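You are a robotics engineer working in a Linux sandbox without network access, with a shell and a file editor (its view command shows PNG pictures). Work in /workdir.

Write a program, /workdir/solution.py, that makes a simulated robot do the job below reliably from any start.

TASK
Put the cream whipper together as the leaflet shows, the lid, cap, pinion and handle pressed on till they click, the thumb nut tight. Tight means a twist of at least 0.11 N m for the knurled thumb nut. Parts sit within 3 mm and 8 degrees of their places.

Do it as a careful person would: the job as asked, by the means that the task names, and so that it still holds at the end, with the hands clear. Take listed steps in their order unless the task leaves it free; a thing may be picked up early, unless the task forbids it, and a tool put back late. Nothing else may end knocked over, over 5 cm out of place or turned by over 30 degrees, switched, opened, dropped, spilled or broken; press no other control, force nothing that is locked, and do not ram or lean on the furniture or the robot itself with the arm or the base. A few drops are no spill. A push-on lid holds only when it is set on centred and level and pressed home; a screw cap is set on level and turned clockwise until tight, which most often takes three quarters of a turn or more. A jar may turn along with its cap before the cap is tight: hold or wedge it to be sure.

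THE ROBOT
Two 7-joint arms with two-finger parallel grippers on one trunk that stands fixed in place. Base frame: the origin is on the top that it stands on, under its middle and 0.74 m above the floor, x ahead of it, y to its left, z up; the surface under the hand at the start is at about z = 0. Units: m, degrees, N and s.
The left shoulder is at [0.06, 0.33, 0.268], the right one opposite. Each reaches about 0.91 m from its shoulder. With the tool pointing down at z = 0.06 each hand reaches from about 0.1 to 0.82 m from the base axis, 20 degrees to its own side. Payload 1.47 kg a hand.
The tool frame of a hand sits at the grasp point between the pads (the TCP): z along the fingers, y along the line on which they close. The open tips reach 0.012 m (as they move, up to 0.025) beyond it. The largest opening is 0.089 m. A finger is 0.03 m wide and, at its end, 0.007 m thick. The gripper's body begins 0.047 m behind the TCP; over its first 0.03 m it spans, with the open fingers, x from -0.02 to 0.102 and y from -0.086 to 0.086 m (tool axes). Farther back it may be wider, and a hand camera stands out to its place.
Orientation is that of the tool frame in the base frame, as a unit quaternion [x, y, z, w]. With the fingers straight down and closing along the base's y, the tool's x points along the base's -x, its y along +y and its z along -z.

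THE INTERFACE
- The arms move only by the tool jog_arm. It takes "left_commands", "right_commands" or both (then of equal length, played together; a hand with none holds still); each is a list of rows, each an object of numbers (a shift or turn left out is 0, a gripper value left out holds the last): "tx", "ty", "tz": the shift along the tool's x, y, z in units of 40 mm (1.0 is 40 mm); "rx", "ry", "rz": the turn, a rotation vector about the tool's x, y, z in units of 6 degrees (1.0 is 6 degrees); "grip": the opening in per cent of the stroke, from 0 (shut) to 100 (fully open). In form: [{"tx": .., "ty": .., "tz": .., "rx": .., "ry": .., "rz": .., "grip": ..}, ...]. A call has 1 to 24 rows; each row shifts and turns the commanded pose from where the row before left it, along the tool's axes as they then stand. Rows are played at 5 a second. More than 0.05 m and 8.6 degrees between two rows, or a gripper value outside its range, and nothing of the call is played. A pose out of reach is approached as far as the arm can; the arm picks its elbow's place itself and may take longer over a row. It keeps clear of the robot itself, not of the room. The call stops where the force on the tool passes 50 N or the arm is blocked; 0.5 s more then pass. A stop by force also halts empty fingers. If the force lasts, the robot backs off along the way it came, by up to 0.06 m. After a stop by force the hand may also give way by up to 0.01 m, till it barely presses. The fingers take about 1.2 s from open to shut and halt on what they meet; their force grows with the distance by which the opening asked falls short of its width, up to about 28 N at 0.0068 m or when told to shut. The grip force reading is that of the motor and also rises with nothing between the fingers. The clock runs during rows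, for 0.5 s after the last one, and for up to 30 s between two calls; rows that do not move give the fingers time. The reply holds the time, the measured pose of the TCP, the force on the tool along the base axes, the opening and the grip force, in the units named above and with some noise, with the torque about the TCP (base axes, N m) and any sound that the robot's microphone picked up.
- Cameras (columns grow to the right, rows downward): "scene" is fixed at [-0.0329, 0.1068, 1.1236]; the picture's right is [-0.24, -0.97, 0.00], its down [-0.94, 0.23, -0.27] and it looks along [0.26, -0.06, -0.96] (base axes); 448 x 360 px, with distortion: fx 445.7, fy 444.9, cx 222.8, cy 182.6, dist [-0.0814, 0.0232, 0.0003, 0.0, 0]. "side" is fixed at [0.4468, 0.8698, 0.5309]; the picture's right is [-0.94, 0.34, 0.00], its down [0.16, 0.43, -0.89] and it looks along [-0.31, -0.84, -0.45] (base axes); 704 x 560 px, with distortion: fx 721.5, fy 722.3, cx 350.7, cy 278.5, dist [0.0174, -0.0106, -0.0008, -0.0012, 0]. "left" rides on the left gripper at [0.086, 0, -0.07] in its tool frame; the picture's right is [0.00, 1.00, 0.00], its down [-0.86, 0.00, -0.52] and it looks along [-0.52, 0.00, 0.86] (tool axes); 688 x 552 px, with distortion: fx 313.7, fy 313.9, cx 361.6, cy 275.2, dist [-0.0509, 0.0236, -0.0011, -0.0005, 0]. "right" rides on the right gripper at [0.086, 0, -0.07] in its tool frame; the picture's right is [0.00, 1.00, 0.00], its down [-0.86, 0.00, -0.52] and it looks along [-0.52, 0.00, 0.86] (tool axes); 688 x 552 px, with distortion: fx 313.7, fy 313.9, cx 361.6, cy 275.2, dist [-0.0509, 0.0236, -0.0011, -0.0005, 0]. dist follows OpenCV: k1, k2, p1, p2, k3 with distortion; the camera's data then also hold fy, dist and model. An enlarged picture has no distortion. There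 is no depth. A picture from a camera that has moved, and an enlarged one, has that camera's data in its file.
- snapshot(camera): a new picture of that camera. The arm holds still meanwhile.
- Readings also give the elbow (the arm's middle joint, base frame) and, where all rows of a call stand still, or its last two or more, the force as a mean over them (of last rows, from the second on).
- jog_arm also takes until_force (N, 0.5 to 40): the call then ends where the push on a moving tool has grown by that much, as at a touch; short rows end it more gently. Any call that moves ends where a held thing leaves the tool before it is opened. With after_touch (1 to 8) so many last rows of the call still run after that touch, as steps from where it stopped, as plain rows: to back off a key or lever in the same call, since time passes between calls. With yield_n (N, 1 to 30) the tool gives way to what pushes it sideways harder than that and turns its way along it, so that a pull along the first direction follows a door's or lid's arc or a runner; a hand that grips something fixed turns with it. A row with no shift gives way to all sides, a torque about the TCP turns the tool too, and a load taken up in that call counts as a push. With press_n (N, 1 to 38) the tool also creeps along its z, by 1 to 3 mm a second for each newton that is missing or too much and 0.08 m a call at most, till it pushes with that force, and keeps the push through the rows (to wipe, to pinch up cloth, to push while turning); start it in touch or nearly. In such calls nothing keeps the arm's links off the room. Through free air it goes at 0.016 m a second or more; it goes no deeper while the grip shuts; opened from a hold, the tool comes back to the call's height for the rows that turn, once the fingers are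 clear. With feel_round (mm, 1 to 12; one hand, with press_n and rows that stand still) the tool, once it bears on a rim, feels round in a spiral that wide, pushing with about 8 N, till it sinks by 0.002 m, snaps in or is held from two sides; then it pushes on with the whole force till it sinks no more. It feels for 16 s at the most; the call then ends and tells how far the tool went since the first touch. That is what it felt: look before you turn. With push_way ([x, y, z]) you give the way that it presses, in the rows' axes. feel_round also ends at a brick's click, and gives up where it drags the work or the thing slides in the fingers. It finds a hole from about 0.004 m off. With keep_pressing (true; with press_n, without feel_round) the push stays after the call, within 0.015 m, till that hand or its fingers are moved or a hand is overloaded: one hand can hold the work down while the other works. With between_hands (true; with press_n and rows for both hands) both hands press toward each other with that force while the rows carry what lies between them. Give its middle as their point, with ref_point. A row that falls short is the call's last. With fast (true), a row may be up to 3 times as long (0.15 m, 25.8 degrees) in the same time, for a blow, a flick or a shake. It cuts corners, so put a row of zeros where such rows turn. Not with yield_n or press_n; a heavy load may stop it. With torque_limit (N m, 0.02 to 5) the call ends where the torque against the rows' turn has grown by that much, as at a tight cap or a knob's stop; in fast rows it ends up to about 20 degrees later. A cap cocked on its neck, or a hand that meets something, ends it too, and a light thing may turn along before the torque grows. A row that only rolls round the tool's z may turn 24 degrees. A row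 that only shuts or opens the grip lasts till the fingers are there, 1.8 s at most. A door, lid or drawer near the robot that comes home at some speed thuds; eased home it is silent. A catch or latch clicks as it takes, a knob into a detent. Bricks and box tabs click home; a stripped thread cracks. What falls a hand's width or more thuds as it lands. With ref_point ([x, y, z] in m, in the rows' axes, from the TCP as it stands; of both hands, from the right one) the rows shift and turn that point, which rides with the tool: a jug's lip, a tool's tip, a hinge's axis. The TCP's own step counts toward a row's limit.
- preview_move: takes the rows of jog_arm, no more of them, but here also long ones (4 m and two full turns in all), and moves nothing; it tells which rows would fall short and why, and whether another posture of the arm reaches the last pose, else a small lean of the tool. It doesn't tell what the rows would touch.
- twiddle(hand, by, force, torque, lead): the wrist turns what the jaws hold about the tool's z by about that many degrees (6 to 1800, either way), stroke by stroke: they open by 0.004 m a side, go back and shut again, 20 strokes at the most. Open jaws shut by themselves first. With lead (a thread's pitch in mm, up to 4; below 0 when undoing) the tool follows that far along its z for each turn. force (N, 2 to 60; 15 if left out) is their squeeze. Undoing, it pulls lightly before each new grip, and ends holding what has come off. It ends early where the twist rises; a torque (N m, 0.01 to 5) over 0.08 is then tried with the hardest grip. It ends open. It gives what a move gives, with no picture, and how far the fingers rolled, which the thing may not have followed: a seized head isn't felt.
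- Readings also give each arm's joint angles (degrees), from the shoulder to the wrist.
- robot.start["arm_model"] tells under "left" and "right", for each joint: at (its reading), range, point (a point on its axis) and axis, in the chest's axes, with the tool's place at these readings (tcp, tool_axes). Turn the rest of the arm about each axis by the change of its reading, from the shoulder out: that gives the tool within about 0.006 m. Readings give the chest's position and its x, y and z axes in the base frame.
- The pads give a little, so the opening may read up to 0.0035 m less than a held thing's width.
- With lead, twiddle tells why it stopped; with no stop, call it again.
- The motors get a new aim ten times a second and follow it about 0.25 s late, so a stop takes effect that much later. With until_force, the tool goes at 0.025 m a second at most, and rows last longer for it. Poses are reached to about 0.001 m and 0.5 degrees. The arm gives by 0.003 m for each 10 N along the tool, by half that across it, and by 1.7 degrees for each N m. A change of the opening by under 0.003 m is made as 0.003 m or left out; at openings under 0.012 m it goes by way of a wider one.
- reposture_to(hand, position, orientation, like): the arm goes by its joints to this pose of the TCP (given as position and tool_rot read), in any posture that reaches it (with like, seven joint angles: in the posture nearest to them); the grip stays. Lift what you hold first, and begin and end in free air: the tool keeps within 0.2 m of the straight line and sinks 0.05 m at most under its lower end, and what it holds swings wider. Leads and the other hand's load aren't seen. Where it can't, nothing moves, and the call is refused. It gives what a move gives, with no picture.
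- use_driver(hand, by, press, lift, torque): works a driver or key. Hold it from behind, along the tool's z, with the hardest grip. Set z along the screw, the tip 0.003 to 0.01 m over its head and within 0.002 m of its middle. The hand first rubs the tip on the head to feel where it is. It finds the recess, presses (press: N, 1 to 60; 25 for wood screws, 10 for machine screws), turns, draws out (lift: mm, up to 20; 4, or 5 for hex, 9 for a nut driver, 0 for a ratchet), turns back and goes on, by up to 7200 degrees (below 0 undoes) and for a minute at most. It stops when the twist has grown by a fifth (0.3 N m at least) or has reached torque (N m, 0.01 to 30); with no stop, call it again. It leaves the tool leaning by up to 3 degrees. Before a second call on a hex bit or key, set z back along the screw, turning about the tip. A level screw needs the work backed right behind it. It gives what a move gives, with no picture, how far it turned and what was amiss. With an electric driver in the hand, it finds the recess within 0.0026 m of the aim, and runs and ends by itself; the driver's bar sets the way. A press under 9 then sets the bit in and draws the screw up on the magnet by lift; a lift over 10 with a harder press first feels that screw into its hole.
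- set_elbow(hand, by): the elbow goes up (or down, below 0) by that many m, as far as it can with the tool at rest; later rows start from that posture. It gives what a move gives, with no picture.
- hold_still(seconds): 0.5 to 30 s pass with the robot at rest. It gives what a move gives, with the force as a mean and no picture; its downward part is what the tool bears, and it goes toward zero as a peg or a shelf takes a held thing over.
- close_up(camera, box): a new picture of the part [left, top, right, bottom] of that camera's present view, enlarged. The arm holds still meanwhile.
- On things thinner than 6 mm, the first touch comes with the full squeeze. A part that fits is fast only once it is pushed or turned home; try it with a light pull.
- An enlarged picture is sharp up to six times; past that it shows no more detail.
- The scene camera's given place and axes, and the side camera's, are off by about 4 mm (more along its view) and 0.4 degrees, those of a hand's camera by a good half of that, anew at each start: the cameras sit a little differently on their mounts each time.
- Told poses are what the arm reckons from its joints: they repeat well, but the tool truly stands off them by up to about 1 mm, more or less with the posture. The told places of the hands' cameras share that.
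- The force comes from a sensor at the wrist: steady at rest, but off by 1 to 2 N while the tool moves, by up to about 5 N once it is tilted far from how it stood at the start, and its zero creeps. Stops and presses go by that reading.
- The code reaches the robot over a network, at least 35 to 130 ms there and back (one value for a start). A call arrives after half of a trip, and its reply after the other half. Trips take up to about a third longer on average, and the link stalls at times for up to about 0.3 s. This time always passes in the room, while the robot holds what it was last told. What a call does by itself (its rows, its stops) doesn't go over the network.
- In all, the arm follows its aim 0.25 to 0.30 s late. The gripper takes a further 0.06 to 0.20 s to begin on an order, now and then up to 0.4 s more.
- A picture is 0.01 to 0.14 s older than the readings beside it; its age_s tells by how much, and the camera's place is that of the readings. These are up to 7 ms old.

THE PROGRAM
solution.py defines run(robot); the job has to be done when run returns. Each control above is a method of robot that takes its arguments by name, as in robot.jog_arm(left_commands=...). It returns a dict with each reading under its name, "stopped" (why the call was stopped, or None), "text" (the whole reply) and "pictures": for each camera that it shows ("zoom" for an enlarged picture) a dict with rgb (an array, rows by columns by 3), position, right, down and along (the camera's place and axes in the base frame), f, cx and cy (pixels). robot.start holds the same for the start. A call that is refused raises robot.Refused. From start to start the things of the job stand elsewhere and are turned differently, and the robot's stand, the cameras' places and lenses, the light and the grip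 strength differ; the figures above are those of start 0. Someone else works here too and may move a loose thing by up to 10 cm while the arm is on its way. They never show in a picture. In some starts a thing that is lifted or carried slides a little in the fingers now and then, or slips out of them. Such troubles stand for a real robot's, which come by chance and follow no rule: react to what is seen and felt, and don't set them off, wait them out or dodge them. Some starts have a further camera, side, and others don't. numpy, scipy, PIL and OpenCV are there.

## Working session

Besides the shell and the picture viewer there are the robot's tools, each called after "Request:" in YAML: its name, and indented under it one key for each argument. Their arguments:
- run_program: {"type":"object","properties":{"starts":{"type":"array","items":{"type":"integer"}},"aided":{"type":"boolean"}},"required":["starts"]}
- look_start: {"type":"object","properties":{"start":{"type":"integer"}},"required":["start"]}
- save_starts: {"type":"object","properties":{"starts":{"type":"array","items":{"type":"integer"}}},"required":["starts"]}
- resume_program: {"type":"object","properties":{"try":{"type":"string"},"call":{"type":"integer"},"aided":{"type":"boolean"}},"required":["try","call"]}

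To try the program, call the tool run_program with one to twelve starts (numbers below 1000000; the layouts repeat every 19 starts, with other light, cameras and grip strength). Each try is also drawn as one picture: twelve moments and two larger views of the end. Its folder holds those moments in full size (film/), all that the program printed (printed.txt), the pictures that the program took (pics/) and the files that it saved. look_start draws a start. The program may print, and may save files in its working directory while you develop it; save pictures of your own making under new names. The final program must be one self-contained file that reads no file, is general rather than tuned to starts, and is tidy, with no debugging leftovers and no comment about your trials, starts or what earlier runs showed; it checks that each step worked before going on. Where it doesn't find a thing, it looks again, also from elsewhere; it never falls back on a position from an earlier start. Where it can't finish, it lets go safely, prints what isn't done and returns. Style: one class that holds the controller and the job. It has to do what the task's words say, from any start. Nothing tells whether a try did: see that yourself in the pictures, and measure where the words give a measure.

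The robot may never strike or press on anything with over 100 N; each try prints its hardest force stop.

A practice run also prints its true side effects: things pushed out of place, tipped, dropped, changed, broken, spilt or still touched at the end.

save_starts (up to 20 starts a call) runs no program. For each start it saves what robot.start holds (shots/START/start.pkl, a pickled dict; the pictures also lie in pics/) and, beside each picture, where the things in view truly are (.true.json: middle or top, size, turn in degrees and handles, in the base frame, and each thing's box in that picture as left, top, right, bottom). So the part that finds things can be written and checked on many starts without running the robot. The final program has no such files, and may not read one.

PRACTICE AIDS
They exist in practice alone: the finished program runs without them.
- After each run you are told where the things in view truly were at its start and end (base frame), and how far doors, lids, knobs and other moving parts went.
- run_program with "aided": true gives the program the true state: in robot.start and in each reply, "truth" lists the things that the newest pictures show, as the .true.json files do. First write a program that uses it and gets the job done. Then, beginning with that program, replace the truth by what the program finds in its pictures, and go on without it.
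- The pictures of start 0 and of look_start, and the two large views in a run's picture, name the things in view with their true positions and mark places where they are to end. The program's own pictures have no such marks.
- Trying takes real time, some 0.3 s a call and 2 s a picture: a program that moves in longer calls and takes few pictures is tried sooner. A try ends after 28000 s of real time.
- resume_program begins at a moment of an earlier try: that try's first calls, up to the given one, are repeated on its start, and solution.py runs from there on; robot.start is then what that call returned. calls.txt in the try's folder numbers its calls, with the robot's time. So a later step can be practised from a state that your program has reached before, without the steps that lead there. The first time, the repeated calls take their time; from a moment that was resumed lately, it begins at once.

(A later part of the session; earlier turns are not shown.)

```bash
cd /workdir; cat src/f_find.py src/f_look.py
```

```text
    # ------------------------------------------------------------------ finding things

    def uncovered(self, pic, skip=()):
        """The pixels that show neither the robot nor a known thing."""
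        clear = np.ones(pic['rgb'].shape[:2], np.uint8)
        balls = self.obstacles(skip)
        if self.held:
            points = self.put(self.where(self.held[1]), self.skins[self.held[1]])
            balls = np.vstack([balls, np.c_[points, np.zeros(len(points))]])
        pixels, depth = self.project(pic, balls[:, :3])
        sizes = (balls[:, 3] + .006) * pic['f'] / np.maximum(depth, .03)
        for pixel, size in zip(pixels[depth > .03].clip(-3000, 3000), sizes[depth > .03]):
            cv2.circle(clear, pixel.round().astype(int).tolist(), int(size + .5), 0, -1)
        if 'tool' in pic:
            middles, halves = self.hand_boxes(pic['opening'])
            signs = np.array(list(itertools.product((-1, 1), repeat=3)))
            for i in [0, *range(5, len(middles))]:
                pixels, depth = self.project(pic, self.put(pic['tool'], middles[i] + signs * (halves[i] + .001)))
                if (depth > .01).sum() > 3:
                    cv2.fillConvexPoly(clear, cv2.convexHull(pixels[depth > .01].astype(np.int32)), 0)
        return clear.astype(np.float32)

    def from_above(self, pic, image, level):
        """An image of the picture's size laid out over the table's cells, as seen at a height."""
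        pixels, depth = self.project(pic, self.cells + [0, 0, level])
        pixels[depth < .03] = -9
        return cv2.remap(image, pixels.astype(np.float32), None, cv2.INTER_LINEAR)

    def tones(self, pic):
        """Per pixel: log brightness, red over green and yellow over blue."""
        logs = np.log(cv2.GaussianBlur(pic['rgb'], (0, 0), .7).astype(np.float32) + 8)
        return logs @ np.float32([[1 / 3, 1, .5], [1 / 3, -1, .5], [1 / 3, 0, -1]])

    def against_table(self, pic, clear):
        """The tones of a wide picture less those of the table, whose brightness varies."""
        tones = self.tones(pic)
        table = self.from_above(pic, tones, 0)[self.from_above(pic, clear, 0) > .99]
        table = np.median(table if len(table) else tones.reshape(-1, 3), axis=0)
        filled = np.where(clear > 0, tones[..., 0], table[0])
        tones[..., 0] -= cv2.medianBlur((filled * 45).astype(np.uint8), 101) / 45
        tones[..., 1:] -= table[1:]
        return tones

    def coloured(self, name, tones):
        """From 0 to 1, how well tones go with a thing's colour."""
        low, high = np.float32(self.LOOKS[name][1:]).T
        return np.clip(np.minimum(tones - low, high - tones) / np.float32([.15, .04, .06]) + .5, 0, 1).prod(-1)

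    def patches(self, pic, tones, clear, name):
        """The best few spots of a thing's colour and size, as (score, name, place)."""
        level, inner, outer = np.array(self.LOOKS[name][0]) / 1000
        seen = self.from_above(pic, clear, level)
        match = self.from_above(pic, self.coloured(name, tones) * clear, level)
        span = np.arange(-int((1.3 * outer + .014) / self.CELL), int((1.3 * outer + .014) / self.CELL) + 1)
        r = np.hypot(span, span[:, None]) * self.CELL
        means = []
        for kernel in ((r >= inner) & (r <= outer), (r < inner - .006) | (r > 1.1 * outer + .006) & (r <= r[0].min())):
            kernel = np.float32(kernel / kernel.sum())
            total, share = (cv2.filter2D(a, -1, kernel, borderType=cv2.BORDER_CONSTANT) for a in (match, seen))
            means.append(total / np.maximum(share, .3 if name == 'bowl' else .6))
        small = name in self.SMALL
        score, found = means[0] - means[1] * (1 + small), []
        while score.max() > .2 + .3 * small and len(found) < 4:
            place = self.cells[np.unravel_index(score.argmax(), score.shape)]
            found.append((score.max(), name, place))
            score[np.linalg.norm(self.cells - place, axis=-1) < outer + .015] = 0
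        return found

    def resting(self, name, place, lean):
        """The pose of a part that rests on the table at that lean, with its middle over a place."""
        return self.grounded(name, self.pose(place, 0, lean) @ self.pose((0, 0, -self.height(name) / 2)))

    def colour_match(self, wide, tones, name, T):
        """How well a thing at T goes with the colours of a wide picture; 0 if too little of it shows."""
        points = self.put(T, self.skins[name])
        if self.hidden(wide, points, ()).mean() > (.6 if name == 'bowl' else .25):
            return 0
        points = points[~self.hidden(wide, points, [(name, T)])]
        return self.coloured(name, self.sample(tones, self.project(wide, points)[0])).mean() if len(points) else 0

    def identify(self, pic, wide, tones, names, place):
        """Which of the named things lies about there: (score, name, pose)."""
        best = (0, None, None)
        for name in names:
            least = max(.47 if name in self.SMALL else .4, min(self.scores.get(name, 0), .62))
            for unusual, lean in enumerate(self.RESTS.get(name, (0,))):
                if best[0] > .8:
                    break
                things = [(name, self.resting(name, place, lean))]
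                T, share = self.fit_resting(pic, things, .006 + self.radius(name) / 3, 2, any_turn=True)
                if name not in self.SMALL and share < .75:
                    T, share = self.fit_resting(pic, [(name, T)], .008, 2)
                colour = self.colour_match(wide, tones, name, T)
                score = share * min(1, .6 + colour) * (.88 if unusual else 1) * (colour > 0)
                self.note('identify', pic, [(name, T)], share, colour)  # DEV
                if score > max(best[0], least):
                    best = score, name, self.grounded(name, T)
        return best

    def is_sure(self, name):
        return self.scores.get(name, 0) > (.6 if name in self.SMALL else .5)

    def scan(self, camera, wide, near=None):
        """Goes through the spots in a wide picture that nothing known explains (near a place, if
        given), and notes the things that close-ups show there."""
        loose = [name for name in self.LOOKS if name not in (*self.built, self.placed, *(self.held or ())[1:2])]
        clear = self.uncovered(wide)
        tones = self.against_table(wide, clear)
        spots = [spot for name in loose for spot in self.patches(wide, tones, clear, name)]
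        if 'jar' in loose:
            spots += [(0, 'jar', place) for _, name, place in spots if name == 'nut']
        checked = []
        for score, name, place in sorted(spots, key=lambda s: (s[1] in self.SMALL, -s[0])):
            small = name in self.SMALL
            pixel = self.project(wide, place + [0, 0, self.LOOKS[name][0][0] / 1000])[0]
            if (near is not None and np.linalg.norm(place[:2] - near[:2]) > .2
                    or self.is_sure(name) and (near is None or score < .7)
                    or small and self.sample(clear, pixel)[0] < .5
                    or any(np.linalg.norm(place - p) < .02 for p in checked)):
                continue
            names = [n for n in loose if (n in self.SMALL if small else n == name)
                     and self.colour_match(wide, tones, n, self.resting(n, place, 0)) > .08 * (n != name)]
            if not names:
                continue
            pic = self.close_up(camera, [(name, self.resting(name, place, 0))], .022)
            print('spot', name, place, round(score, 2), names)  # DEV
            score, name, T = self.identify(pic, wide, tones, sorted(names, key=lambda n: n != name), place)
            print('  ->', name, round(score, 2))  # DEV
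            if name:
                self.parts[name], self.scores[name] = T, score
                clear = self.uncovered(wide)
            if name or small:
                checked.append(place)

    def find_leaflet(self, pics):
        """Puts the leaning leaflet, found by its bright border, among the scenery."""
        def sheet(across, up):
            return np.c_[(up - .5) * .193, across * .21, up * .265]

        along, up = np.linspace(-.95, .95, 12), np.linspace(.05, .7, 8)
        inner, outer = (np.vstack([sheet(along, np.full(12, d / .33)) * [1, 1, d > 0],
                                   sheet(np.full(8, d / .21 - 1), up), sheet(np.full(8, 1 - d / .21), up)])
                        for d in (.008, -.008))
        places = np.stack(np.meshgrid(np.arange(.35, .85, .008), np.arange(-.5, .6, .008), [0]), -1).reshape(-1, 1, 3)
        images = []
        for pic in pics:
            bright = self.tones(pic)[..., 0]
            images.append(np.dstack([cv2.dilate(bright, np.ones((3, 3))), self.uncovered(pic)]))
        best = (0, None)
        for yaw in range(-36, 37, 3):
            score = 0
            for pic, image in zip(pics, images):
                a, b = (self.sample(image, self.project(pic, places + self.put(self.pose(yaw=yaw), p))[0])
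                        for p in (inner, outer))
                score += (np.clip(a[..., 0] - b[..., 0], -.4, .4) * (a[..., 1] + b[..., 1] > 1.99)).sum(1)
            if score.max() > best[0]:
                best = score.max(), self.pose(places[score.argmax(), 0], yaw)
        print('leaflet', best[0], best[1][:2, 3], self.yaw(best[1]))  # DEV
        if best[0] < 6:
            return False
        across, up = (a.ravel() for a in np.meshgrid(np.linspace(-1, 1, 25), np.linspace(0, 1, 19)))
        points = self.put(best[1], sheet(across, up))
        self.scenery['leaflet'] = np.c_[points, np.full(len(points), .014)]
        return True

    # ------------------------------------------------------------------ keeping track of the parts

    def where(self, name):
        if self.held and self.held[1] == name:
            return self.tool(self.held[0]) @ self.held[2]
        return self.parts[name]

    def in_view(self, skip):
        """The parts other than those given, with their poses."""
        names = [*self.parts, *(self.held[1:2] if self.held else ())]
        return [(name, self.where(name)) for name in names if name not in skip]

    def grounded(self, name, T):
        """The pose shifted up or down till the part rests on the table."""
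        return self.shifted(T, (0, 0, -self.put(T, self.skins[name])[:, 2].min()))

    def fit(self, pic, things, slack, searches, frame=None, good=.75):
        """Fits the edges at the given poses and, while the match is not good, wherever the searches
        (span, turns, and the two of the frame's axes to shift along) lead. Gives the first part's
        pose and the share of the edges that was found."""
        frame = np.eye(3) if frame is None else frame
        others = self.in_view([name for name, _ in things])
        best = self.refine(pic, things, others, slack, frame)
        for span, turns, axes in searches:
            there = [(name, best[0] @ np.linalg.inv(things[0][1]) @ T) for name, T in things]
            if best[1] < good or not span:
                for move in self.search(pic, there, others, span, turns, frame.T[list(axes)])[:4 if span else 2]:
                    found = self.refine(pic, [(name, move @ T) for name, T in there], others, slack, frame)
                    best = found if found[1] > best[1] + .025 else best
                    if best[1] > good:
                        break
        return best

    def fit_resting(self, pic, things, span, height_slack, any_turn=False):
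        """Fits parts that rest on the table and may have been shifted and turned on it."""
        name, T = things[0]
        lying = 30 < self.lean(T) < 150
        period = 360 if lying else self.PERIODS.get(name, 0)
        searches = [(span, range(0, period, 10) if any_turn and period else (-9, 0, 9) if period else (0,), (0, 1))]
        if not any_turn:
            searches.append((2.5 * span, range(-40, 41, 10) if lying else (0,), (0, 1)))
        if period and not lying:
            searches.append((0, range(0, period, 5), (0, 1)))
        return self.fit(pic, things, [5, 5, height_slack, .1, .1, 8 * (period > 0)], searches)

    def measure(self, hand, name, span):
        """Measures anew a part that rests by itself; tells whether it is still about there."""
        things = [(name, self.grounded(name, self.parts[name]))]
        pic = self.close_up(hand, things, span + .01)
        T, share = self.fit_resting(pic, things, span, .4)
        self.note('measure', pic, [(name, T)], share)  # DEV
        if share > .53:
            self.parts[name] = T
        return share > .53

    def whipper(self):
        """The built-in parts that show from outside; the first carries the others."""
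        inner = ('jar', 'dasher') if 'lid' in self.built else ('dasher',)
        return [(name, self.parts[name]) for name in sorted(self.built, key=lambda n: n != 'lid') if name not in inner]

    def shift_whipper(self, move):
        self.parts.update({name: move @ self.parts[name] for name in self.parts if name in (*self.built, self.placed)})

    def measure_whipper(self, hand, span=.008):
        """Measures anew the parts that are put together so far, as one thing."""
        jar = self.parts['jar']
        self.shift_whipper(self.pose(jar[:3, 3] * [1, 1, 0], self.yaw(jar)) @ np.linalg.inv(jar))
        things = self.whipper()
        pic = self.close_up(hand, things, span + .008)
        T, share = self.fit_resting(pic, things, span, .5, any_turn=span > .05)
        move = T @ np.linalg.inv(things[0][1])
        self.note('whipper', pic, [(n, move @ P) for n, P in things], share)  # DEV
        found = share > (.47 if 'lid' in self.built else .38)
        if found:
            self.shift_whipper(move)
        return found

    def measure_pin(self, hand, name):
        """Takes a close look at what a part goes on, and corrects the whipper's place by that."""
        seat, things = self.seat(name), self.whipper()
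        pic = self.close_up(hand, [(name, seat), (name, self.shifted(seat, (0, 0, self.slide(name) / 2)))], .004)
        T, share = self.fit(pic, things, [1, 1, .3, 0, 0, 0], ())
        move = T @ np.linalg.inv(things[0][1])
        self.note('pin', pic, [(n, move @ P) for n, P in things], share)  # DEV
        print('      pin moved', (T - things[0][1])[:3, 3] * 1000)  # DEV
        if share > .45:
            self.shift_whipper(move)

    def measure_load(self):
        """Measures how the carried part lies in the fingers; tells whether it was made out."""
        hand, name, own = self.held
        pic = self.close_up(hand, [(name, self.where(name))], .018)
        slack = [1.5, 1.5, 1.5, 1, 4, 3 * (name in self.PERIODS)]
        searches = [(.004, (0,), (0, 1)), (.018, range(-16, 17, 8), (0, 2)), (.006, range(-6, 7, 3), (0, 2)),
                    (.018, range(-48, 49, 8), (0, 2)), (.004, range(-6, 7, 3), (0, 1))]
        T, share = self.fit(pic, [(name, pic['tool'] @ own)], slack, searches, pic['tool'][:3, :3], .72)
        self.note('load', pic, [(name, T)], share)  # DEV
        if share > .53:
            self.held = hand, name, np.linalg.inv(pic['tool']) @ T
        return share > .53

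    def calibrate(self, hand):
        """Finds how a hand's camera sits on its mount, from views of one big part all round."""
        base = self.arms[hand]['point'][0, :2]
        for name in sorted(self.parts.keys() & {'lid', 'ring'}, key=lambda n: abs(np.linalg.norm(self.parts[n][:2, 3] - base) - .35)):
            slopes, places = [], []
            for height, yaws in ((.26, (0, 120, 240)), (.14, (240, 120, 0))):
                for yaw in yaws:
                    place = (*self.parts[name][:2, 3], height)
                    if not self.approach([dict(hand=hand, tool=self.tool_pose(place, yaw + off), opening=self.STROKE,
                                               back=np.zeros(3), cost=abs(off) / 30) for off in range(-45, 46, 15)]):
                        continue
                    pic = self.close_up(hand, [(name, self.parts[name])], .012)
                    T, share = self.fit(pic, [(name, self.parts[name])], [8, 8, 8, .3, .3, 5 * (name == 'lid')],
                                        [(.008, (0,), (0, 1))])
                    self.note('calibrate', pic, [(name, T)], share)  # DEV
                    if share < .56:
                        raise self.Setback(f'the {name} is not where it was', name)
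                    axes, ray = pic['eye'][:3, :3], T[:3, 3] - pic['eye'][:3, 3]
                    slopes.append(np.c_[axes * .003, np.cross(axes.T, ray).T * .006, -np.eye(3)[:, :2]])
                    places.append(T[:3, 3] - self.parts[name][:3, 3] * [1, 1, 0])
            if len(places) < 5:
                continue
            A, b = np.vstack(slopes), -np.hstack(places)
            x = np.linalg.solve(A.T @ A + np.eye(8) * .0002 ** 2, A.T @ b)
            print('calibration', hand, x[:3] * 3, np.degrees(x[3:6] * .006), ((A @ x - b) * 1000).round(2))  # DEV
            if np.abs(A @ x - b).max() < .001:
                correction = self.pose(x[:3] * .003)
                correction[:3, :3] = Rotation.from_rotvec(x[3:6] * .006).as_matrix()
                self.corrections[hand] = self.corrections[hand] @ correction
                return
        raise self.Setback(f'the views of the {hand} camera do not agree')
```

```bash
cd /workdir; cat src/g_grasp.py src/h_handle.py
```

```text
    # ------------------------------------------------------------------ choosing grasps

    def width(self, name):
        return self.GRIPS[name][4] / 1000

    def slide(self, name):
        return self.STEPS[name][2] / 1000

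    def holds(self, name, T):
        """Ways for the pads to lie on a part that rests at T, the best first. Each has the part's pose
        in the tool frame (own), the tool poses that give it, and a cost."""
        x, y, low, high, width = np.array(self.GRIPS[name]) / 1000
        line = self.put(T, np.linspace([x, y, low], [x, y, high], 20))
        lying = 30 < self.lean(T) < 150
        if lying:
            facings = np.degrees(np.arctan2(T[1, 2], T[0, 2])) + np.array([0, 180])
        else:
            facings = self.yaw(T) + np.array(self.FACINGS.get(name, (0,)))
        turns = (0,) if lying or name in ('lid', 'wheel') else range(0, 360, 20)
        grid = np.stack(np.meshgrid(np.arange(-.016, .0161, .001), [0], np.arange(-.016, .0161, .0005)), -1).reshape(-1, 3)
        found = []
        for facing, tilt in itertools.product(facings, (0, 10, -10, 20, -20, 30, 40, 50, 55, 60)):
            R = self.tool_pose((0, 0, 0), facing, tilt)[:3, :3]
            tips = line[0] + grid @ R.T
            on_pad = (line - tips[:, None]) @ R
            held = ((np.abs(on_pad[..., 0]) < .0145) & (on_pad[..., 2] < .0001)).mean(1)
            corners = tips[:, None] + np.outer([-.015, .015], R[:, 0])
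            above_foot = ((corners - T[:3, 3]) @ T[:3, 2]).min(1)
            deep = np.clip(-on_pad[..., 2].mean(1), 0, .006) if lying else 0
            costs = (2 * (1 - held) + 25 * np.abs(on_pad[..., 0].mean(1)) + 10 * np.abs(grid[:, 2]) - 150 * deep
                     + abs(tilt) / 25)
            costs[(corners[..., 2].min(1) < .0018) | (held * (high - low) < .003)] = np.inf
            clear = above_foot > {'wheel': .0078, 'nut': .008, 'handle': .027, 'dasher': .07}.get(name, .0018)
            i = (costs + 2 * ~clear).argmin()
            if np.isfinite(costs[i]) and (clear[i] or name != 'wheel'):
                tool = self.tool_pose(tips[i], facing, tilt) @ self.pose((0, 0, -self.tip(width)))
                own = np.linalg.inv(tool) @ T
                found.append(dict(own=own, cost=costs[i] + abs(110 - self.lean(own)) / 50 * lying, turns=turns))
        return sorted(found, key=lambda hold: hold['cost'])

    def takes(self, hand, name, T, hold):
        """Options to take a part that rests at T with that hold."""
        options = []
        for turn in hold['turns']:
            own = hold['own'] @ self.pose(yaw=-turn)
            tool = T @ np.linalg.inv(own)
            top = self.put(T, self.skins[name])[:, 2].max()
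            options.append(dict(hand=hand, tool=tool, own=own, opening=self.width(name) + .014, cost=0,
                                back=-tool[:3, 2] * np.clip(top - tool[2, 3] + .045, .05, .09)))
        return options

    def seat(self, name):
        parent, place, _ = self.STEPS[name]
        P = self.parts[parent]
        return self.pose(self.put(P, np.array(place) / 1000), self.yaw(P))

    def seatings(self, hand, name, own):
        """Options to bring a part that lies so in the fingers onto its seat. The ring stops short
        of it, where the inner finger meets the jar's rim."""
        short = self.slide(name) * (name == 'ring')
        fixed = self.obstacles(self.parts)
        camera_height = (np.linalg.inv(own) @ self.mounts[hand])[2, 3]
        if name in ('ring', 'nut') and self.lean(own) < 173 or camera_height < .03:
            return []
        options = []
        for turn in (0,) if name == 'wheel' else range(0, 360, 20):
            goal = self.seat(name) @ self.pose(yaw=turn)
            cost = 0
            if name == 'lid':
                crank = self.put(goal, [.073, 0, .06])
                cost = 25 * max(.2 - (np.linalg.norm(fixed[:, :3] - crank, axis=1) - fixed[:, 3]).min(), 0)
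            options.append(dict(hand=hand, tool=self.shifted(goal, (0, 0, short)) @ np.linalg.inv(own), turn=turn,
                                short=short, opening=self.width(name) + .008, cost=cost,
                                back=np.array([0, 0, self.slide(name) - short + (.085 if name == 'wheel' else .05)])))
        return options

    def layings(self, hand, name, own, P):
        """Options to leave a part that lies so in the fingers resting at P."""
        lean, opening = self.lean(P), self.width(name) + .012
        lying = 30 < lean < 150
        level = np.linalg.inv(own)[:3, 1]
        roll = np.degrees(np.arctan2(level[0], level[1]))
        options = []
        for off, turn in itertools.product((0, 7, -7, 14, -14), (0, 180) if lying else range(0, 360, 30)):
            if name in ('lid', 'wheel', 'ring') and off or name in ('handle', 'dasher') and abs(off) > 7:
                continue
            goal = self.pose(yaw=self.yaw(P) + turn * (not lying), pitch=lean + off) @ self.pose(yaw=roll + turn * lying)
            goal = self.shifted(goal, self.middle(name, P) - self.middle(name, goal))
            goal[2, 3] -= self.put(goal, self.skins[name])[:, 2].min()
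            tool = goal @ np.linalg.inv(own)
            tips = self.put(tool, [(x, 0, self.tip(opening)) for x in (-.015, .015)])
            short = max(.001 - tips[:, 2].min(), 0)
            if short < .003 and tool[2, 2] < -.4:
                options.append(dict(hand=hand, tool=self.shifted(tool, (0, 0, short)), goal=goal, short=short, rest=P,
                                    opening=opening, back=np.array([0, 0, .04]), load=(name, own),
                                    cost=abs(off) / 7 + 500 * short))
        return options

    def route(self, name, T, ends, balls, barred=(), enough=3):
        """The cheapest of the first few hands and holds found that take a part from T to one of the
        options that ends gives."""
        found = []
        for hold in self.holds(name, T):
            if len(found) >= enough or any(way['cost'] < hold['cost'] + 1.5 for way in found):
                break
            for hand in self.HANDS:
                if any(hand == h and self.apart(hold['own'], own)[1] < 15 for h, own in barred):
                    continue
                stages, cost = [ends(hand, hold['own']), self.takes(hand, name, T, hold)], hold['cost']
                for options in sorted(stages, key=len):
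                    cost += next(self.ranked(options, balls), {'cost': np.inf})['cost']
                    if np.isinf(cost):
                        break
                else:
                    found.append(dict(hand=hand, hold=hold, cost=cost))
        return min(found, key=lambda way: way['cost'], default=None)

    def free_places(self, balls):
        """A few places in the middle of the table with the most room round them."""
        places = self.cells[::10, ::10].reshape(-1, 3)
        places = places[(np.abs(places[:, 0] - .32) < .15) & (np.abs(places[:, 1]) < .42)]
        balls = balls[balls[:, 2] < .2]
        balls = np.vstack([balls[balls[:, 3] > 0], balls[balls[:, 3] == 0][::5]])
        room = (np.linalg.norm(places[:, None, :2] - balls[:, :2], axis=-1) - balls[:, 3]).min(1)
        score, found = np.minimum(room, .16) - .12 * np.abs(places[:, 1]), []
        for _ in range(4):
            found.append(places[score.argmax()])
            score[np.linalg.norm(places - found[-1], axis=1) < .1] = -1
        return found

    def plan(self, name, barred):
        """How to take a part, and where to lay it down first if it can't go straight to its seat."""
        T, balls = self.grounded(name, self.parts[name]), self.obstacles([name])

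        def to_seat(hand, own):
            return self.seatings(hand, name, own)

        direct = self.route(name, T, to_seat, balls, barred)
        if direct:
            return direct, None
        lean, side = self.lean(T), max(self.RESTS.get(name, (0,)), key=lambda a: 30 < a < 150)
        for rest in [side] if lean > 150 else [0] if lean < 30 else [0, side]:
            for place in self.free_places(balls):
                for yaw in (180, 135, -135, 90, -90, 45, -45, 0) if rest else (0,):
                    P = self.pose(place, yaw) @ self.resting(name, (0, 0, 0), rest)
                    way = self.route(name, T, lambda hand, own: self.layings(hand, name, own, P), balls, barred)
                    if way and self.route(name, P, to_seat, balls, barred, enough=1):
                        return way, P
        if barred:
            return self.plan(name, barred[1:])
        raise self.Setback(f'there is no way to take the {name}')

    # ------------------------------------------------------------------ handling the parts

    def pick(self, name, way):
        """Takes a part off the table and lifts it a little."""
        hand, balls = way['hand'], self.obstacles([name])
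        self.grasp = hand, way['hold']['own']
        o = self.approach(self.takes(hand, name, self.parts[name], way['hold']), balls)
        if not o:
            self.barred.append(self.grasp)
            raise self.Setback(f'the {hand} hand does not get to the {name}')
        if not self.measure(hand, name, .008):
            raise self.Setback(f'the {name} is not where it was', name)
        T = self.parts[name] @ np.linalg.inv(o['own'])
        if self.hand_gap(T, o['opening'], balls) < 0:
            raise self.Setback(f'the {name} needs another grasp')
        self.move(hand, self.shifted(T, o['back'] * .7))
        if not self.move(hand, T, step=.004, until_force=6) and self.apart(self.tool(hand), T)[0] > .002:
            self.tell(hand, 'met')  # DEV
            raise self.Setback(f'the fingers met something on their way to the {name}', name)
        off = np.linalg.inv(self.tool(hand)) @ T
        self.grip(hand, 0)
        self.tell(hand, f'gripped {name} off {off[:3, 3] * 1000} tilt {180 - self.lean(T):.0f}')  # DEV
        if not -.004 < self.opening(hand) - self.width(name) < .002:
            raise self.Setback(f'the fingers missed the {name}', name)
        del self.parts[name]
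        self.held = hand, name, self.shifted(o['own'], off[:3, 3] * [1, 0, 1])
        self.move(hand, self.shifted(self.aims[hand], (0, 0, .006)), step=.004)
        self.move(hand, self.shifted(T, o['back'] * .6 + [0, 0, .01]), step=.01)
        self.check_load()

    def check_load(self):
        if not self.measure_load():
            raise self.Setback(f'the {self.held[1]} lies badly in the fingers', self.held[1])

    def rise(self, hand, by, step=.035):
        self.move(hand, self.shifted(self.aims[hand], (0, 0, by)), step)

    def withdraw(self, hand):
        """Takes a hand up and off whatever it touches."""
        self.rise(hand, .02, .006)
        self.aims[hand] = self.tool(hand)
        self.rise(hand, .04)

    def let_go(self):
        hand, name, _ = self.held
        self.parts[name], self.held = self.where(name), None
        self.grip(hand, self.width(name) + .009)
        self.withdraw(hand)

    def lower(self, hand, T, force):
        """Comes down to a little under T, or till it bears; gives the height above T."""
        self.move(hand, self.shifted(T, (0, 0, -.002)), step=.0025, until_force=force)
        return self.tool(hand)[2, 3] - T[2, 3]

    def push(self, hand, force, rows=7, way=(0, 0, -1), **options):
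        """Presses down with a force; gives how far the tool sank."""
        before = self.tool(hand)
        self.jog(hand, [{}] * rows, press_n=force, push_way=(way @ before[:3, :3]).tolist(), **options)
        self.aims[hand] = self.tool(hand)
        return before[2, 3] - self.tool(hand)[2, 3]

    def lay_down(self, poses):
        """Leaves the carried part resting at about one of the poses."""
        hand, name, own = self.held
        o = self.approach([o for P in poses for o in self.layings(hand, name, own, P)])
        if not o:
            raise self.Setback(f'the {hand} hand does not get to a place for the {name}', name)
        gap = .01 if self.measure_load() else .035
        T = self.shifted(o['goal'], (0, 0, o['short'])) @ np.linalg.inv(self.held[2])
        self.move(hand, self.shifted(T, (0, 0, gap)), step=.01)
        self.lower(hand, T, 3)
        self.tell(hand, f'laid {name} short {o["short"]:.4f} lean {self.lean(o["goal"]):.0f} tilt {180 - self.lean(T):.0f}')  # DEV
        self.let_go()
        P = o['rest']
        self.parts[name] = P if self.lean(P) > 30 else self.pose(P[:3, 3], self.yaw(o['goal']))
        if not self.measure(hand, name, .012):
            raise self.Setback(f'the {name} has not stayed where it was put', name)

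    def fetch(self, name):
        """Gets a part into a hand so that it can go to its seat, laying it down on the way if need be."""
        for _ in range(4):
            way, P = self.plan(name, self.barred)
            self.pick(name, way)
            if P is None:
                return
            self.lay_down([P])
        raise self.Setback(f'the {name} does not get into a useful grasp')

    # ------------------------------------------------------------------ putting a part in its place

    def line_up(self):
        """Brings the carried part just over its pin; gives the pose that it will have on its seat."""
        hand, name, _ = self.held
        for _ in range(3):
            o = self.approach(self.seatings(hand, name, self.held[2]))
            if not o:
                if abs(self.held[2][2, 3] - self.grasp[1][2, 3]) < .003:
                    self.barred.append(self.grasp)
                raise self.Setback(f'the {hand} hand does not get the {name} to its place', name)
            self.check_load()
            self.check_whipper(hand)

            def over(gap):
                goal = self.seat(name) @ self.pose(yaw=o['turn'])
                return self.shifted(goal, (0, 0, self.slide(name) + gap)) @ np.linalg.inv(self.held[2])

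            way, angle = self.apart(over(o['short'] - self.slide(name)), o['tool'])
            if way < .008 and angle < 7 and self.move(hand, over(.014), step=.015):
                self.check_load()
                if name != 'wheel':
                    self.measure_pin(hand, name)
                self.move(hand, over(.0035), step=.004)
                self.miss(name, self.seat(name), 'lined up')  # DEV
                return self.seat(name) @ self.pose(yaw=o['turn'])
        raise self.Setback(f'the {name} does not stay put in the fingers')

    def slide_on(self):
        """Sets the carried part on its pin or neck, as far as it goes under a light push."""
        hand, name, _ = self.held
        goal = self.line_up()
        T = self.shifted(goal, (0, 0, self.THREAD * (name == 'nut'))) @ np.linalg.inv(self.held[2])
        left, feel = self.lower(hand, T, 5), self.misses > 0
        self.miss(name, goal, 'touch')  # DEV
        if name == 'ring':
            return goal
        for _ in range(8):
            if left < .0025:
                break
            sunk = self.push(hand, 7, 10, yield_n=1.5)
            self.miss(name, goal, 'pushed')  # DEV
            if sunk < .0005 and left > .004 and feel:
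                sunk, feel = self.push(hand, 9, feel_round=2.5), False
                self.miss(name, goal, 'felt')  # DEV
            left = self.tool(hand)[2, 3] - T[2, 3]
            if sunk < .0005:
                break
        if left > .004:
            self.misses += 1
            raise self.Setback(f'the {name} does not go on', name if self.misses % 3 == 0 else None)
        return goal

    def press(self, name, top, yaws, opening):
        """Presses the fingertips on a place: lightly or, on a part that is to click, ever harder."""
        above = self.slide(name) + .004
        o = self.approach([dict(hand=hand, tool=self.tool_pose(top + [0, 0, self.tip(opening) + .003], yaw),
                                opening=opening, back=np.array([0, 0, above + .015]), cost=2 * (hand != self.active))
                           for hand in self.HANDS for yaw in yaws], self.obstacles([name]))
        if not o:
            return
        hand, T = o['hand'], self.shifted(o['tool'], (0, 0, -.003))
        self.move(hand, self.shifted(T, (0, 0, above)), step=.01)
        self.lower(hand, T, 3)
        for force in (8, 14, 20, 26, 32, 38) if name in self.CLICKS else (8, 12):
            if not self.fast:
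                self.push(hand, force, yield_n=2)
                self.tell(hand, f'pressed {force} left {(self.tool(hand)[2, 3] - T[2, 3]) * 1000:.1f} side {(self.tool(hand) - T)[:2, 3] * 1000}')  # DEV
        self.withdraw(hand)

    def press_home(self, name):
        """Presses a part onto its seat: the ring all round, the others at their middle."""
        seat = self.seat(name)
        if name == 'ring':
            for bearing in (0, 120, 240):
                self.press(name, self.put(self.pose(seat[:3, 3], bearing), [.057, 0, self.height(name)]),
                           (bearing - 90, bearing + 90), 0)
        else:
            level, opening = np.array(self.SHOULDERS[name]) / 1000 if name in self.SHOULDERS else (self.height(name), 0)
            self.press(name, self.put(seat, [0, 0, level]), range(0, 360, 20), opening)

    def screw_down(self, hand, lead):
        """Runs the nut, which lies between the fingers, down its stud till it is tight."""
        for _ in range(7):
            reply = self.call('twiddle', hand=hand, by=900, lead=lead, torque=self.TWIST, force=20)
            self.tell(hand, f'twiddled {(self.tool(hand)[:3, 3] - self.seat("nut")[:3, 3]) * 1000}')  # DEV
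            if reply['stopped']:
                break
        self.aims[hand], self.fast = self.tool(hand), 'twist' in (reply['stopped'] or '')
        self.withdraw(hand)

    def tighten(self):
        """Goes back to the nut on its stud and screws it down."""
        seat = self.seat('nut')
        hold = self.holds('nut', seat)[0]
        o = self.approach([o for hand in self.HANDS for o in self.takes(hand, 'nut', seat, hold)], self.obstacles(['nut']))
        if o and self.move(o['hand'], o['tool'], step=.004, until_force=6):
            self.screw_down(o['hand'], .1)

    def check_whipper(self, hand):
        if not self.measure_whipper(hand):
            raise self.Setback('the jar is not where it was', 'jar')

    def is_seated(self, name):
        """Measures the whipper and the part that was put on it; tells whether that is in its place."""
        hand = self.active
        self.check_whipper(hand)
        goal = self.parts[name]
        pic = self.close_up(hand, [(name, goal)], .012)
        searches = [(.003, (0,), (0, 1))] + [(0, range(0, 90, 5), (0, 1))] * (name == 'dasher')
        T, share = self.fit(pic, [(name, goal)], [1, 1, 2, 2, 2, 5 * (name in self.PERIODS)], searches)
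        self.note('seated', pic, [(name, T)], share)  # DEV
        print('  seated off', (T - goal)[:3, 3] * 1000, 'yaw', self.yaw(np.linalg.inv(self.seat(name)) @ T))  # DEV
        seated = share > .52 and self.apart(T, goal)[0] < .0027 and self.lean(T) < 4
        if seated:
            self.parts[name] = self.pose(goal[:3, 3], self.yaw(T))
        return seated
```

```bash
cd /workdir; cat src/i_job.py dev/tail.py dev/full.py dev/sm.sh dev/lg.sh dev/mk.sh dev/e13.py
```

```text
    # ------------------------------------------------------------------ the job

    def look_at(self, place, yaw, height=.34):
        """Points a hand's camera down at a place; gives that hand, or None if none gets there."""
        options = []
        for hand, off in itertools.product(self.held[:1] if self.held else self.HANDS, range(-45, 46, 15)):
            T = self.pose((*place[:2], 0), yaw + off) @ self.tool_pose((-.08, 0, height), 0, 28)
            options.append(dict(hand=hand, tool=T, opening=self.STROKE, back=np.zeros(3),
                                cost=abs(off) / 30 + (hand != self.active)))
        return (self.approach(options) or {}).get('hand')

    def survey(self):
        """Finds the leaflet, the parts and what else stands on the table."""
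        pics = [self.prepared(camera, pic) for camera, pic in self.robot.start['pictures'].items()]
        self.find_leaflet(pics)
        for i, (*place, yaw) in enumerate(self.VIEWS):
            if i > 3 and all(name in self.parts for name in ('jar', *self.STEPS)):
                break
            hand = self.look_at(place, yaw)
            if hand:
                pics.append(self.snapshot(hand))
                if not self.scenery:
                    self.find_leaflet(pics)
                self.scan(hand, pics[-1])
        if 'jar' not in self.parts:
            raise self.Setback('the jar is not found')
        self.built = ['jar']

    def find(self, name):
        """Looks for a loose part, round the place where it was last and then all over the table."""
        last = self.parts.pop(name, None)
        self.scores.pop(name, None)
        views = [] if last is None else [(*last[:2, 3], yaw, last[:3, 3]) for yaw in (0, 120, -120)]
        for *place, yaw, near in views[:1] + [(*v, None) for v in self.VIEWS[:4]] + views[1:] + [(*v, None) for v in self.VIEWS[4:]]:
            hand = self.look_at(place, yaw)
            if hand:
                self.scan(hand, self.snapshot(hand), near)
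            if name in self.parts:
                return
        raise self.Setback(f'the {name} is not found')

    def find_whipper(self):
        """Looks for the jar, with all that is on it, round the place where it was."""
        for yaw in (0, 120, -120, 60, 180, -60):
            hand = self.look_at(self.parts['jar'][:3, 3], yaw, .38)
            if hand and self.measure_whipper(hand, .11) and self.measure_whipper(hand):
                return
        raise self.Setback('the jar is not found', 'jar')

    def put_aside(self):
        """Lays the carried part on a free spot of the table."""
        name = self.held[1]
        self.lay_down([self.pose(place, yaw) @ self.resting(name, (0, 0, 0), lean)
                       for place in self.free_places(self.obstacles()) for lean in self.RESTS.get(name, (0,))
                       for yaw in (range(0, 360, 45) if 30 < lean < 150 else (0,))])

    def set_down_blind(self):
        """Lowers the carried part over a free spot, as it is held, till it touches, and lets go."""
        hand = self.held[0]
        way = self.free_places(self.obstacles())[0] - self.aims[hand][:3, 3]
        self.rise(hand, max(self.travel_height() + way[2], 0))
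        self.move(hand, self.shifted(self.aims[hand], way * [1, 1, 0]))
        self.move(hand, self.shifted(self.aims[hand], (0, 0, -self.aims[hand][2, 3])), step=.005, until_force=4)
        self.let_go()

    def recover(self, setback):
        """Gets the hand clear after a setback, and finds what was lost."""
        hand, lost = self.active, getattr(setback, 'lost', None)
        if hand and self.tool(hand)[2, 3] < self.travel_height():
            if not self.held and self.state[hand + '_finger_force'] > 3:
                self.grip(hand, min(self.opening(hand) + .012, self.STROKE))
            self.withdraw(hand)
        if lost == 'jar':
            self.find_whipper()
        elif self.held and lost:
            self.put_aside()
        elif lost:
            self.placed = None
            self.find(lost)

    def persist(self, step, *arguments):
        """Does a step, again and again if need be, setting things right after each setback."""
        setback = None
        for _ in range(self.TRIES):
            try:
                if setback:
                    self.recover(setback)
                return step(*arguments)
            except (self.Setback, self.robot.Refused) as caught:
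                setback = caught
                print(f'Setback: {setback}.')
        raise setback

    def set_on(self, name):
        """Takes a part from wherever it is to its pin or neck, and leaves it there."""
        if not self.held:
            if name not in self.parts:
                self.find(name)
            self.fetch(name)
        hand, self.fast = self.active, False
        goal = self.slide_on()
        if name == 'nut':
            self.held = None
            self.parts[name], self.placed = goal, name
            self.screw_down(hand, self.PITCH)
        else:
            self.let_go()
            self.parts[name], self.placed = goal, name

    def mount(self, name):
        """Does one step of the leaflet and checks it."""
        if self.placed != name:
            self.set_on(name)
        to_fasten = name in (*self.CLICKS, 'nut')
        for again in range(3):
            if to_fasten and not self.fast or again and not to_fasten:
                self.tighten() if name == 'nut' else self.press_home(name)
            elif again:
                self.look_at(self.parts[name][:3, 3], 120 * again, .26)
            seated = self.is_seated(name)
            if seated and (self.fast or not to_fasten):
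                self.built.append(name)
                self.placed, self.barred, self.misses = None, [], 0
                return
        raise self.Setback(f'the {name} is not fast') if seated else self.Setback(f'the {name} is not in its place', name)

    def assemble(self):
        """The whole job; prints what is left undone."""
        try:
            self.persist(self.survey)
            for hand in (self.active, self.other(self.active)):
                self.persist(self.calibrate, hand)
            for name in self.STEPS:
                self.dump(name)  # DEV
                self.persist(self.mount, name)
        except (self.Setback, self.robot.Refused):
            print('Giving up.')
        with contextlib.suppress(self.Setback, self.robot.Refused):
            if self.held:
                self.put_aside()
        with contextlib.suppress(self.Setback, self.robot.Refused):
            if self.held:
                self.set_down_blind()
        with contextlib.suppress(self.Setback, self.robot.Refused):
            self.park(self.active or 'left')
        undone = [name for name in self.STEPS if name not in self.built]
        print(f'Not done: {", ".join(undone)}.' if undone else 'The whipper is put together.')


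import json, time
np.set_printoptions(precision=2, suppress=True, linewidth=200)
class Dev(Whipper):
    count = 0
    def keep(self, pic, tag='', **extra):
        self.count += 1
        name = 'k%03d_%s' % (self.count, tag)
        cv2.imwrite(name + '.png', pic['rgb'][..., ::-1])
        d = {k: v for k, v in {**pic, **extra}.items() if k != 'rgb' and isinstance(k, str)}
        json.dump(d, open(name + '.json', 'w'), default=lambda v: v.tolist())
        return name
    def from_truth(self):
        for t in self.robot.start['truth']:
            n = t['name'].split()[-1]
            if n in self.TURNED:
                self.parts[n] = self.pose([*t['centre'][:2], 0], t['yaw'])
                if t['tilt'] > 20:
                    self.parts[n] = self.pose(t['centre'], t['yaw'], t['tilt']) @ self.pose([0, 0, -self.height(n) / 2])
            elif n == 'leaflet':
                u, v = np.meshgrid(np.linspace(-.21, .21, 22), np.linspace(0, 1, 17))
                P = self.put(self.pose([*t['centre'][:2], 0], t['yaw']), np.c_[u.ravel(), (v.ravel() - .5) * .193, v.ravel() * .265])
                self.scenery['leaflet'] = np.c_[P, np.full(len(P), .014)]
    def note(self, tag, pic, things, share, colour=None):
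        n, T = things[0]
        name = self.keep(pic, tag + '_' + n, things=things, share=share, others=self.in_view([n for n, _ in things]))
        line = f'{name} s{100 * share:.0f} at {T[:3, 3] * 1000} lean {self.lean(T):.1f} yaw {self.yaw(T):.1f}'
        if tag == 'load':
            a, b = self.held[2], np.linalg.inv(pic['tool']) @ T
            line += f' own {b[:3, 3] * 1000} change {(b[:3, 3] - a[:3, 3]) * 1000} rot {np.degrees(Rotation.from_matrix(b[:3, :3] @ a[:3, :3].T).as_rotvec())}'
        for t in self.state.get('truth', []):
            if t['name'].split()[-1] == n and tag != 'identify':
                line += f' ERR {(self.middle(n, T) - t["centre"]) * 1000} tilt {t["tilt"]}'
        print(line)
    def tell(self, hand, tag=''):
        s = self.state
        print(' ', tag, hand[0], 't', s['t'], 'F', s[hand + '_wrist_force'], 'M', s[hand + '_ft_torque'], 'w', s[hand + '_grip_width'])
    def miss(self, name, goal, tag):
        hand = self.held[0]
        self.tell(hand, f'{tag} {name} miss {(self.where(name)[:3, 3] - goal[:3, 3]) * 1000} aim-off {(self.tool(hand) - self.aims[hand])[:3, 3] * 1000} tilt {180 - self.lean(self.tool(hand)):.0f}')
    calls = 0
    def call(self, control, **arguments):
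        self.calls += 1
        try:
            reply = super().call(control, **arguments)
        except self.robot.Refused as e:
            print('REFUSED', control, {k: np.round(v, 3) if k in ('position', 'like', 'orientation') else v for k, v in arguments.items() if 'commands' not in k}, e)
            raise
        seen = self.__dict__.setdefault('seen', {})
        for t in reply.get('truth') or []:
            n, c = t['name'].split()[-1], np.array(t['centre'])
            if n in seen and np.linalg.norm(seen[n] - c) > .004 and n not in (self.placed, *(self.held or ())[1:2], *self.built[1:]):
                print('   TRUTH', n, seen[n] * 1000, '->', c * 1000, 'tilt', t['tilt'], 'call', self.calls)
            seen[n] = c
        extra = [l for l in reply['text'].split('\n') if l and not l.startswith(('left_', 'right_', 'chest', 't:', 'left joints', 'right joints'))]
        extra = [l.split('; the commanded pose now')[0].replace('the force on the tool changed by as much as was asked', 'touch') for l in extra]
        if control == 'preview_move': extra = [l[:200] for l in extra if 'short' in l]
        if control not in ('snapshot', 'close_up') and (reply.get('stopped') or extra): print('   >', self.calls, control, self.state['t'], extra)
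        return reply
    def dump(self, tag):
        import pickle
        pickle.dump({k: v for k, v in self.__dict__.items() if k not in ('robot', 'state', 'cells', 'skins')}, open(f'state_{tag}.pkl', 'wb'))
        print('== dump', tag, 'call', self.calls, 't', self.state['t'], 'cpu', round(time.process_time()))
def resumed(robot, path):
    import pickle
    w = Dev.__new__(Dev); w.__dict__.update(pickle.load(open('/workdir/runs/' + path + '.pkl', 'rb')))
    w.robot, w.state = robot, dict(robot.start)
    w.skins = {name: w.skin(name) for name in w.TURNED}
    w.cells = np.stack(np.meshgrid(np.arange(-.1, .75, w.CELL), np.arange(-.64, .68, w.CELL), [0]), -1)[:, :, 0]
    return w
import sys
sys.stdout = open('log.txt', 'w', buffering=1)
def run(robot):
    w = Dev(robot)
    w.assemble()
    w.dump('end')
#!/bin/bash
# sm.sh prefix : one summary per try
for d in /workdir/runs/$1*; do echo -n "${d##*/}: "; grep -E "^(Setback|== dump|Not done|The whip|REFUSED|Traceback)" $d/log.txt | sed -E 's/^== dump end call ([0-9]+) t ([0-9]+).*cpu/END \1 \2s cpu/; s/^== dump (...).*/\1/; s/^REFUSED.*/REF/; s/Setback: the /!/; s/ in the fingers//' | uniq -c | sed -E 's/^ *1 //; s/^ *([0-9]+) /\1x/' | tr '\n' ' ' | cut -c1-${2:-420}; echo; done
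#!/bin/bash
# lg.sh run from to [n] : part of a log, shortened
sed -n "/== dump $2/,/== dump $3/p" /workdir/runs/$1/log.txt | sed -E 's/ +/ /g; s/\[ /[/g; s/ aim-off \[[^]]*\]//; s/ M \[[^]]*\]//; s/^ > [0-9]+ jog_arm [0-9.]+ ..stopped in row [0-9]+ .[a-z]+ hand.: touch..$//; s/, .orientation.: array\([^)]*\)//' | grep -v '^$' | head -${4:-40} | cut -c1-${5:-200}
#!/bin/bash
# mk.sh experiment.py : solution.py = class + dev tail + experiment
cd /workdir; cat src/*.py dev/tail.py $1 > solution.py; python3 -m py_compile solution.py
def run(robot):
    w = resumed(robot, '021_start8/state_nut'); w.fast = False; w.placed = None; w.scores = {}
    for name in ('nut', 'handle'):
        w.dump(name)
        if name == 'handle': w.find('handle'); w.dump('found')
        w.persist(w.mount, name)
    w.dump('end')
```

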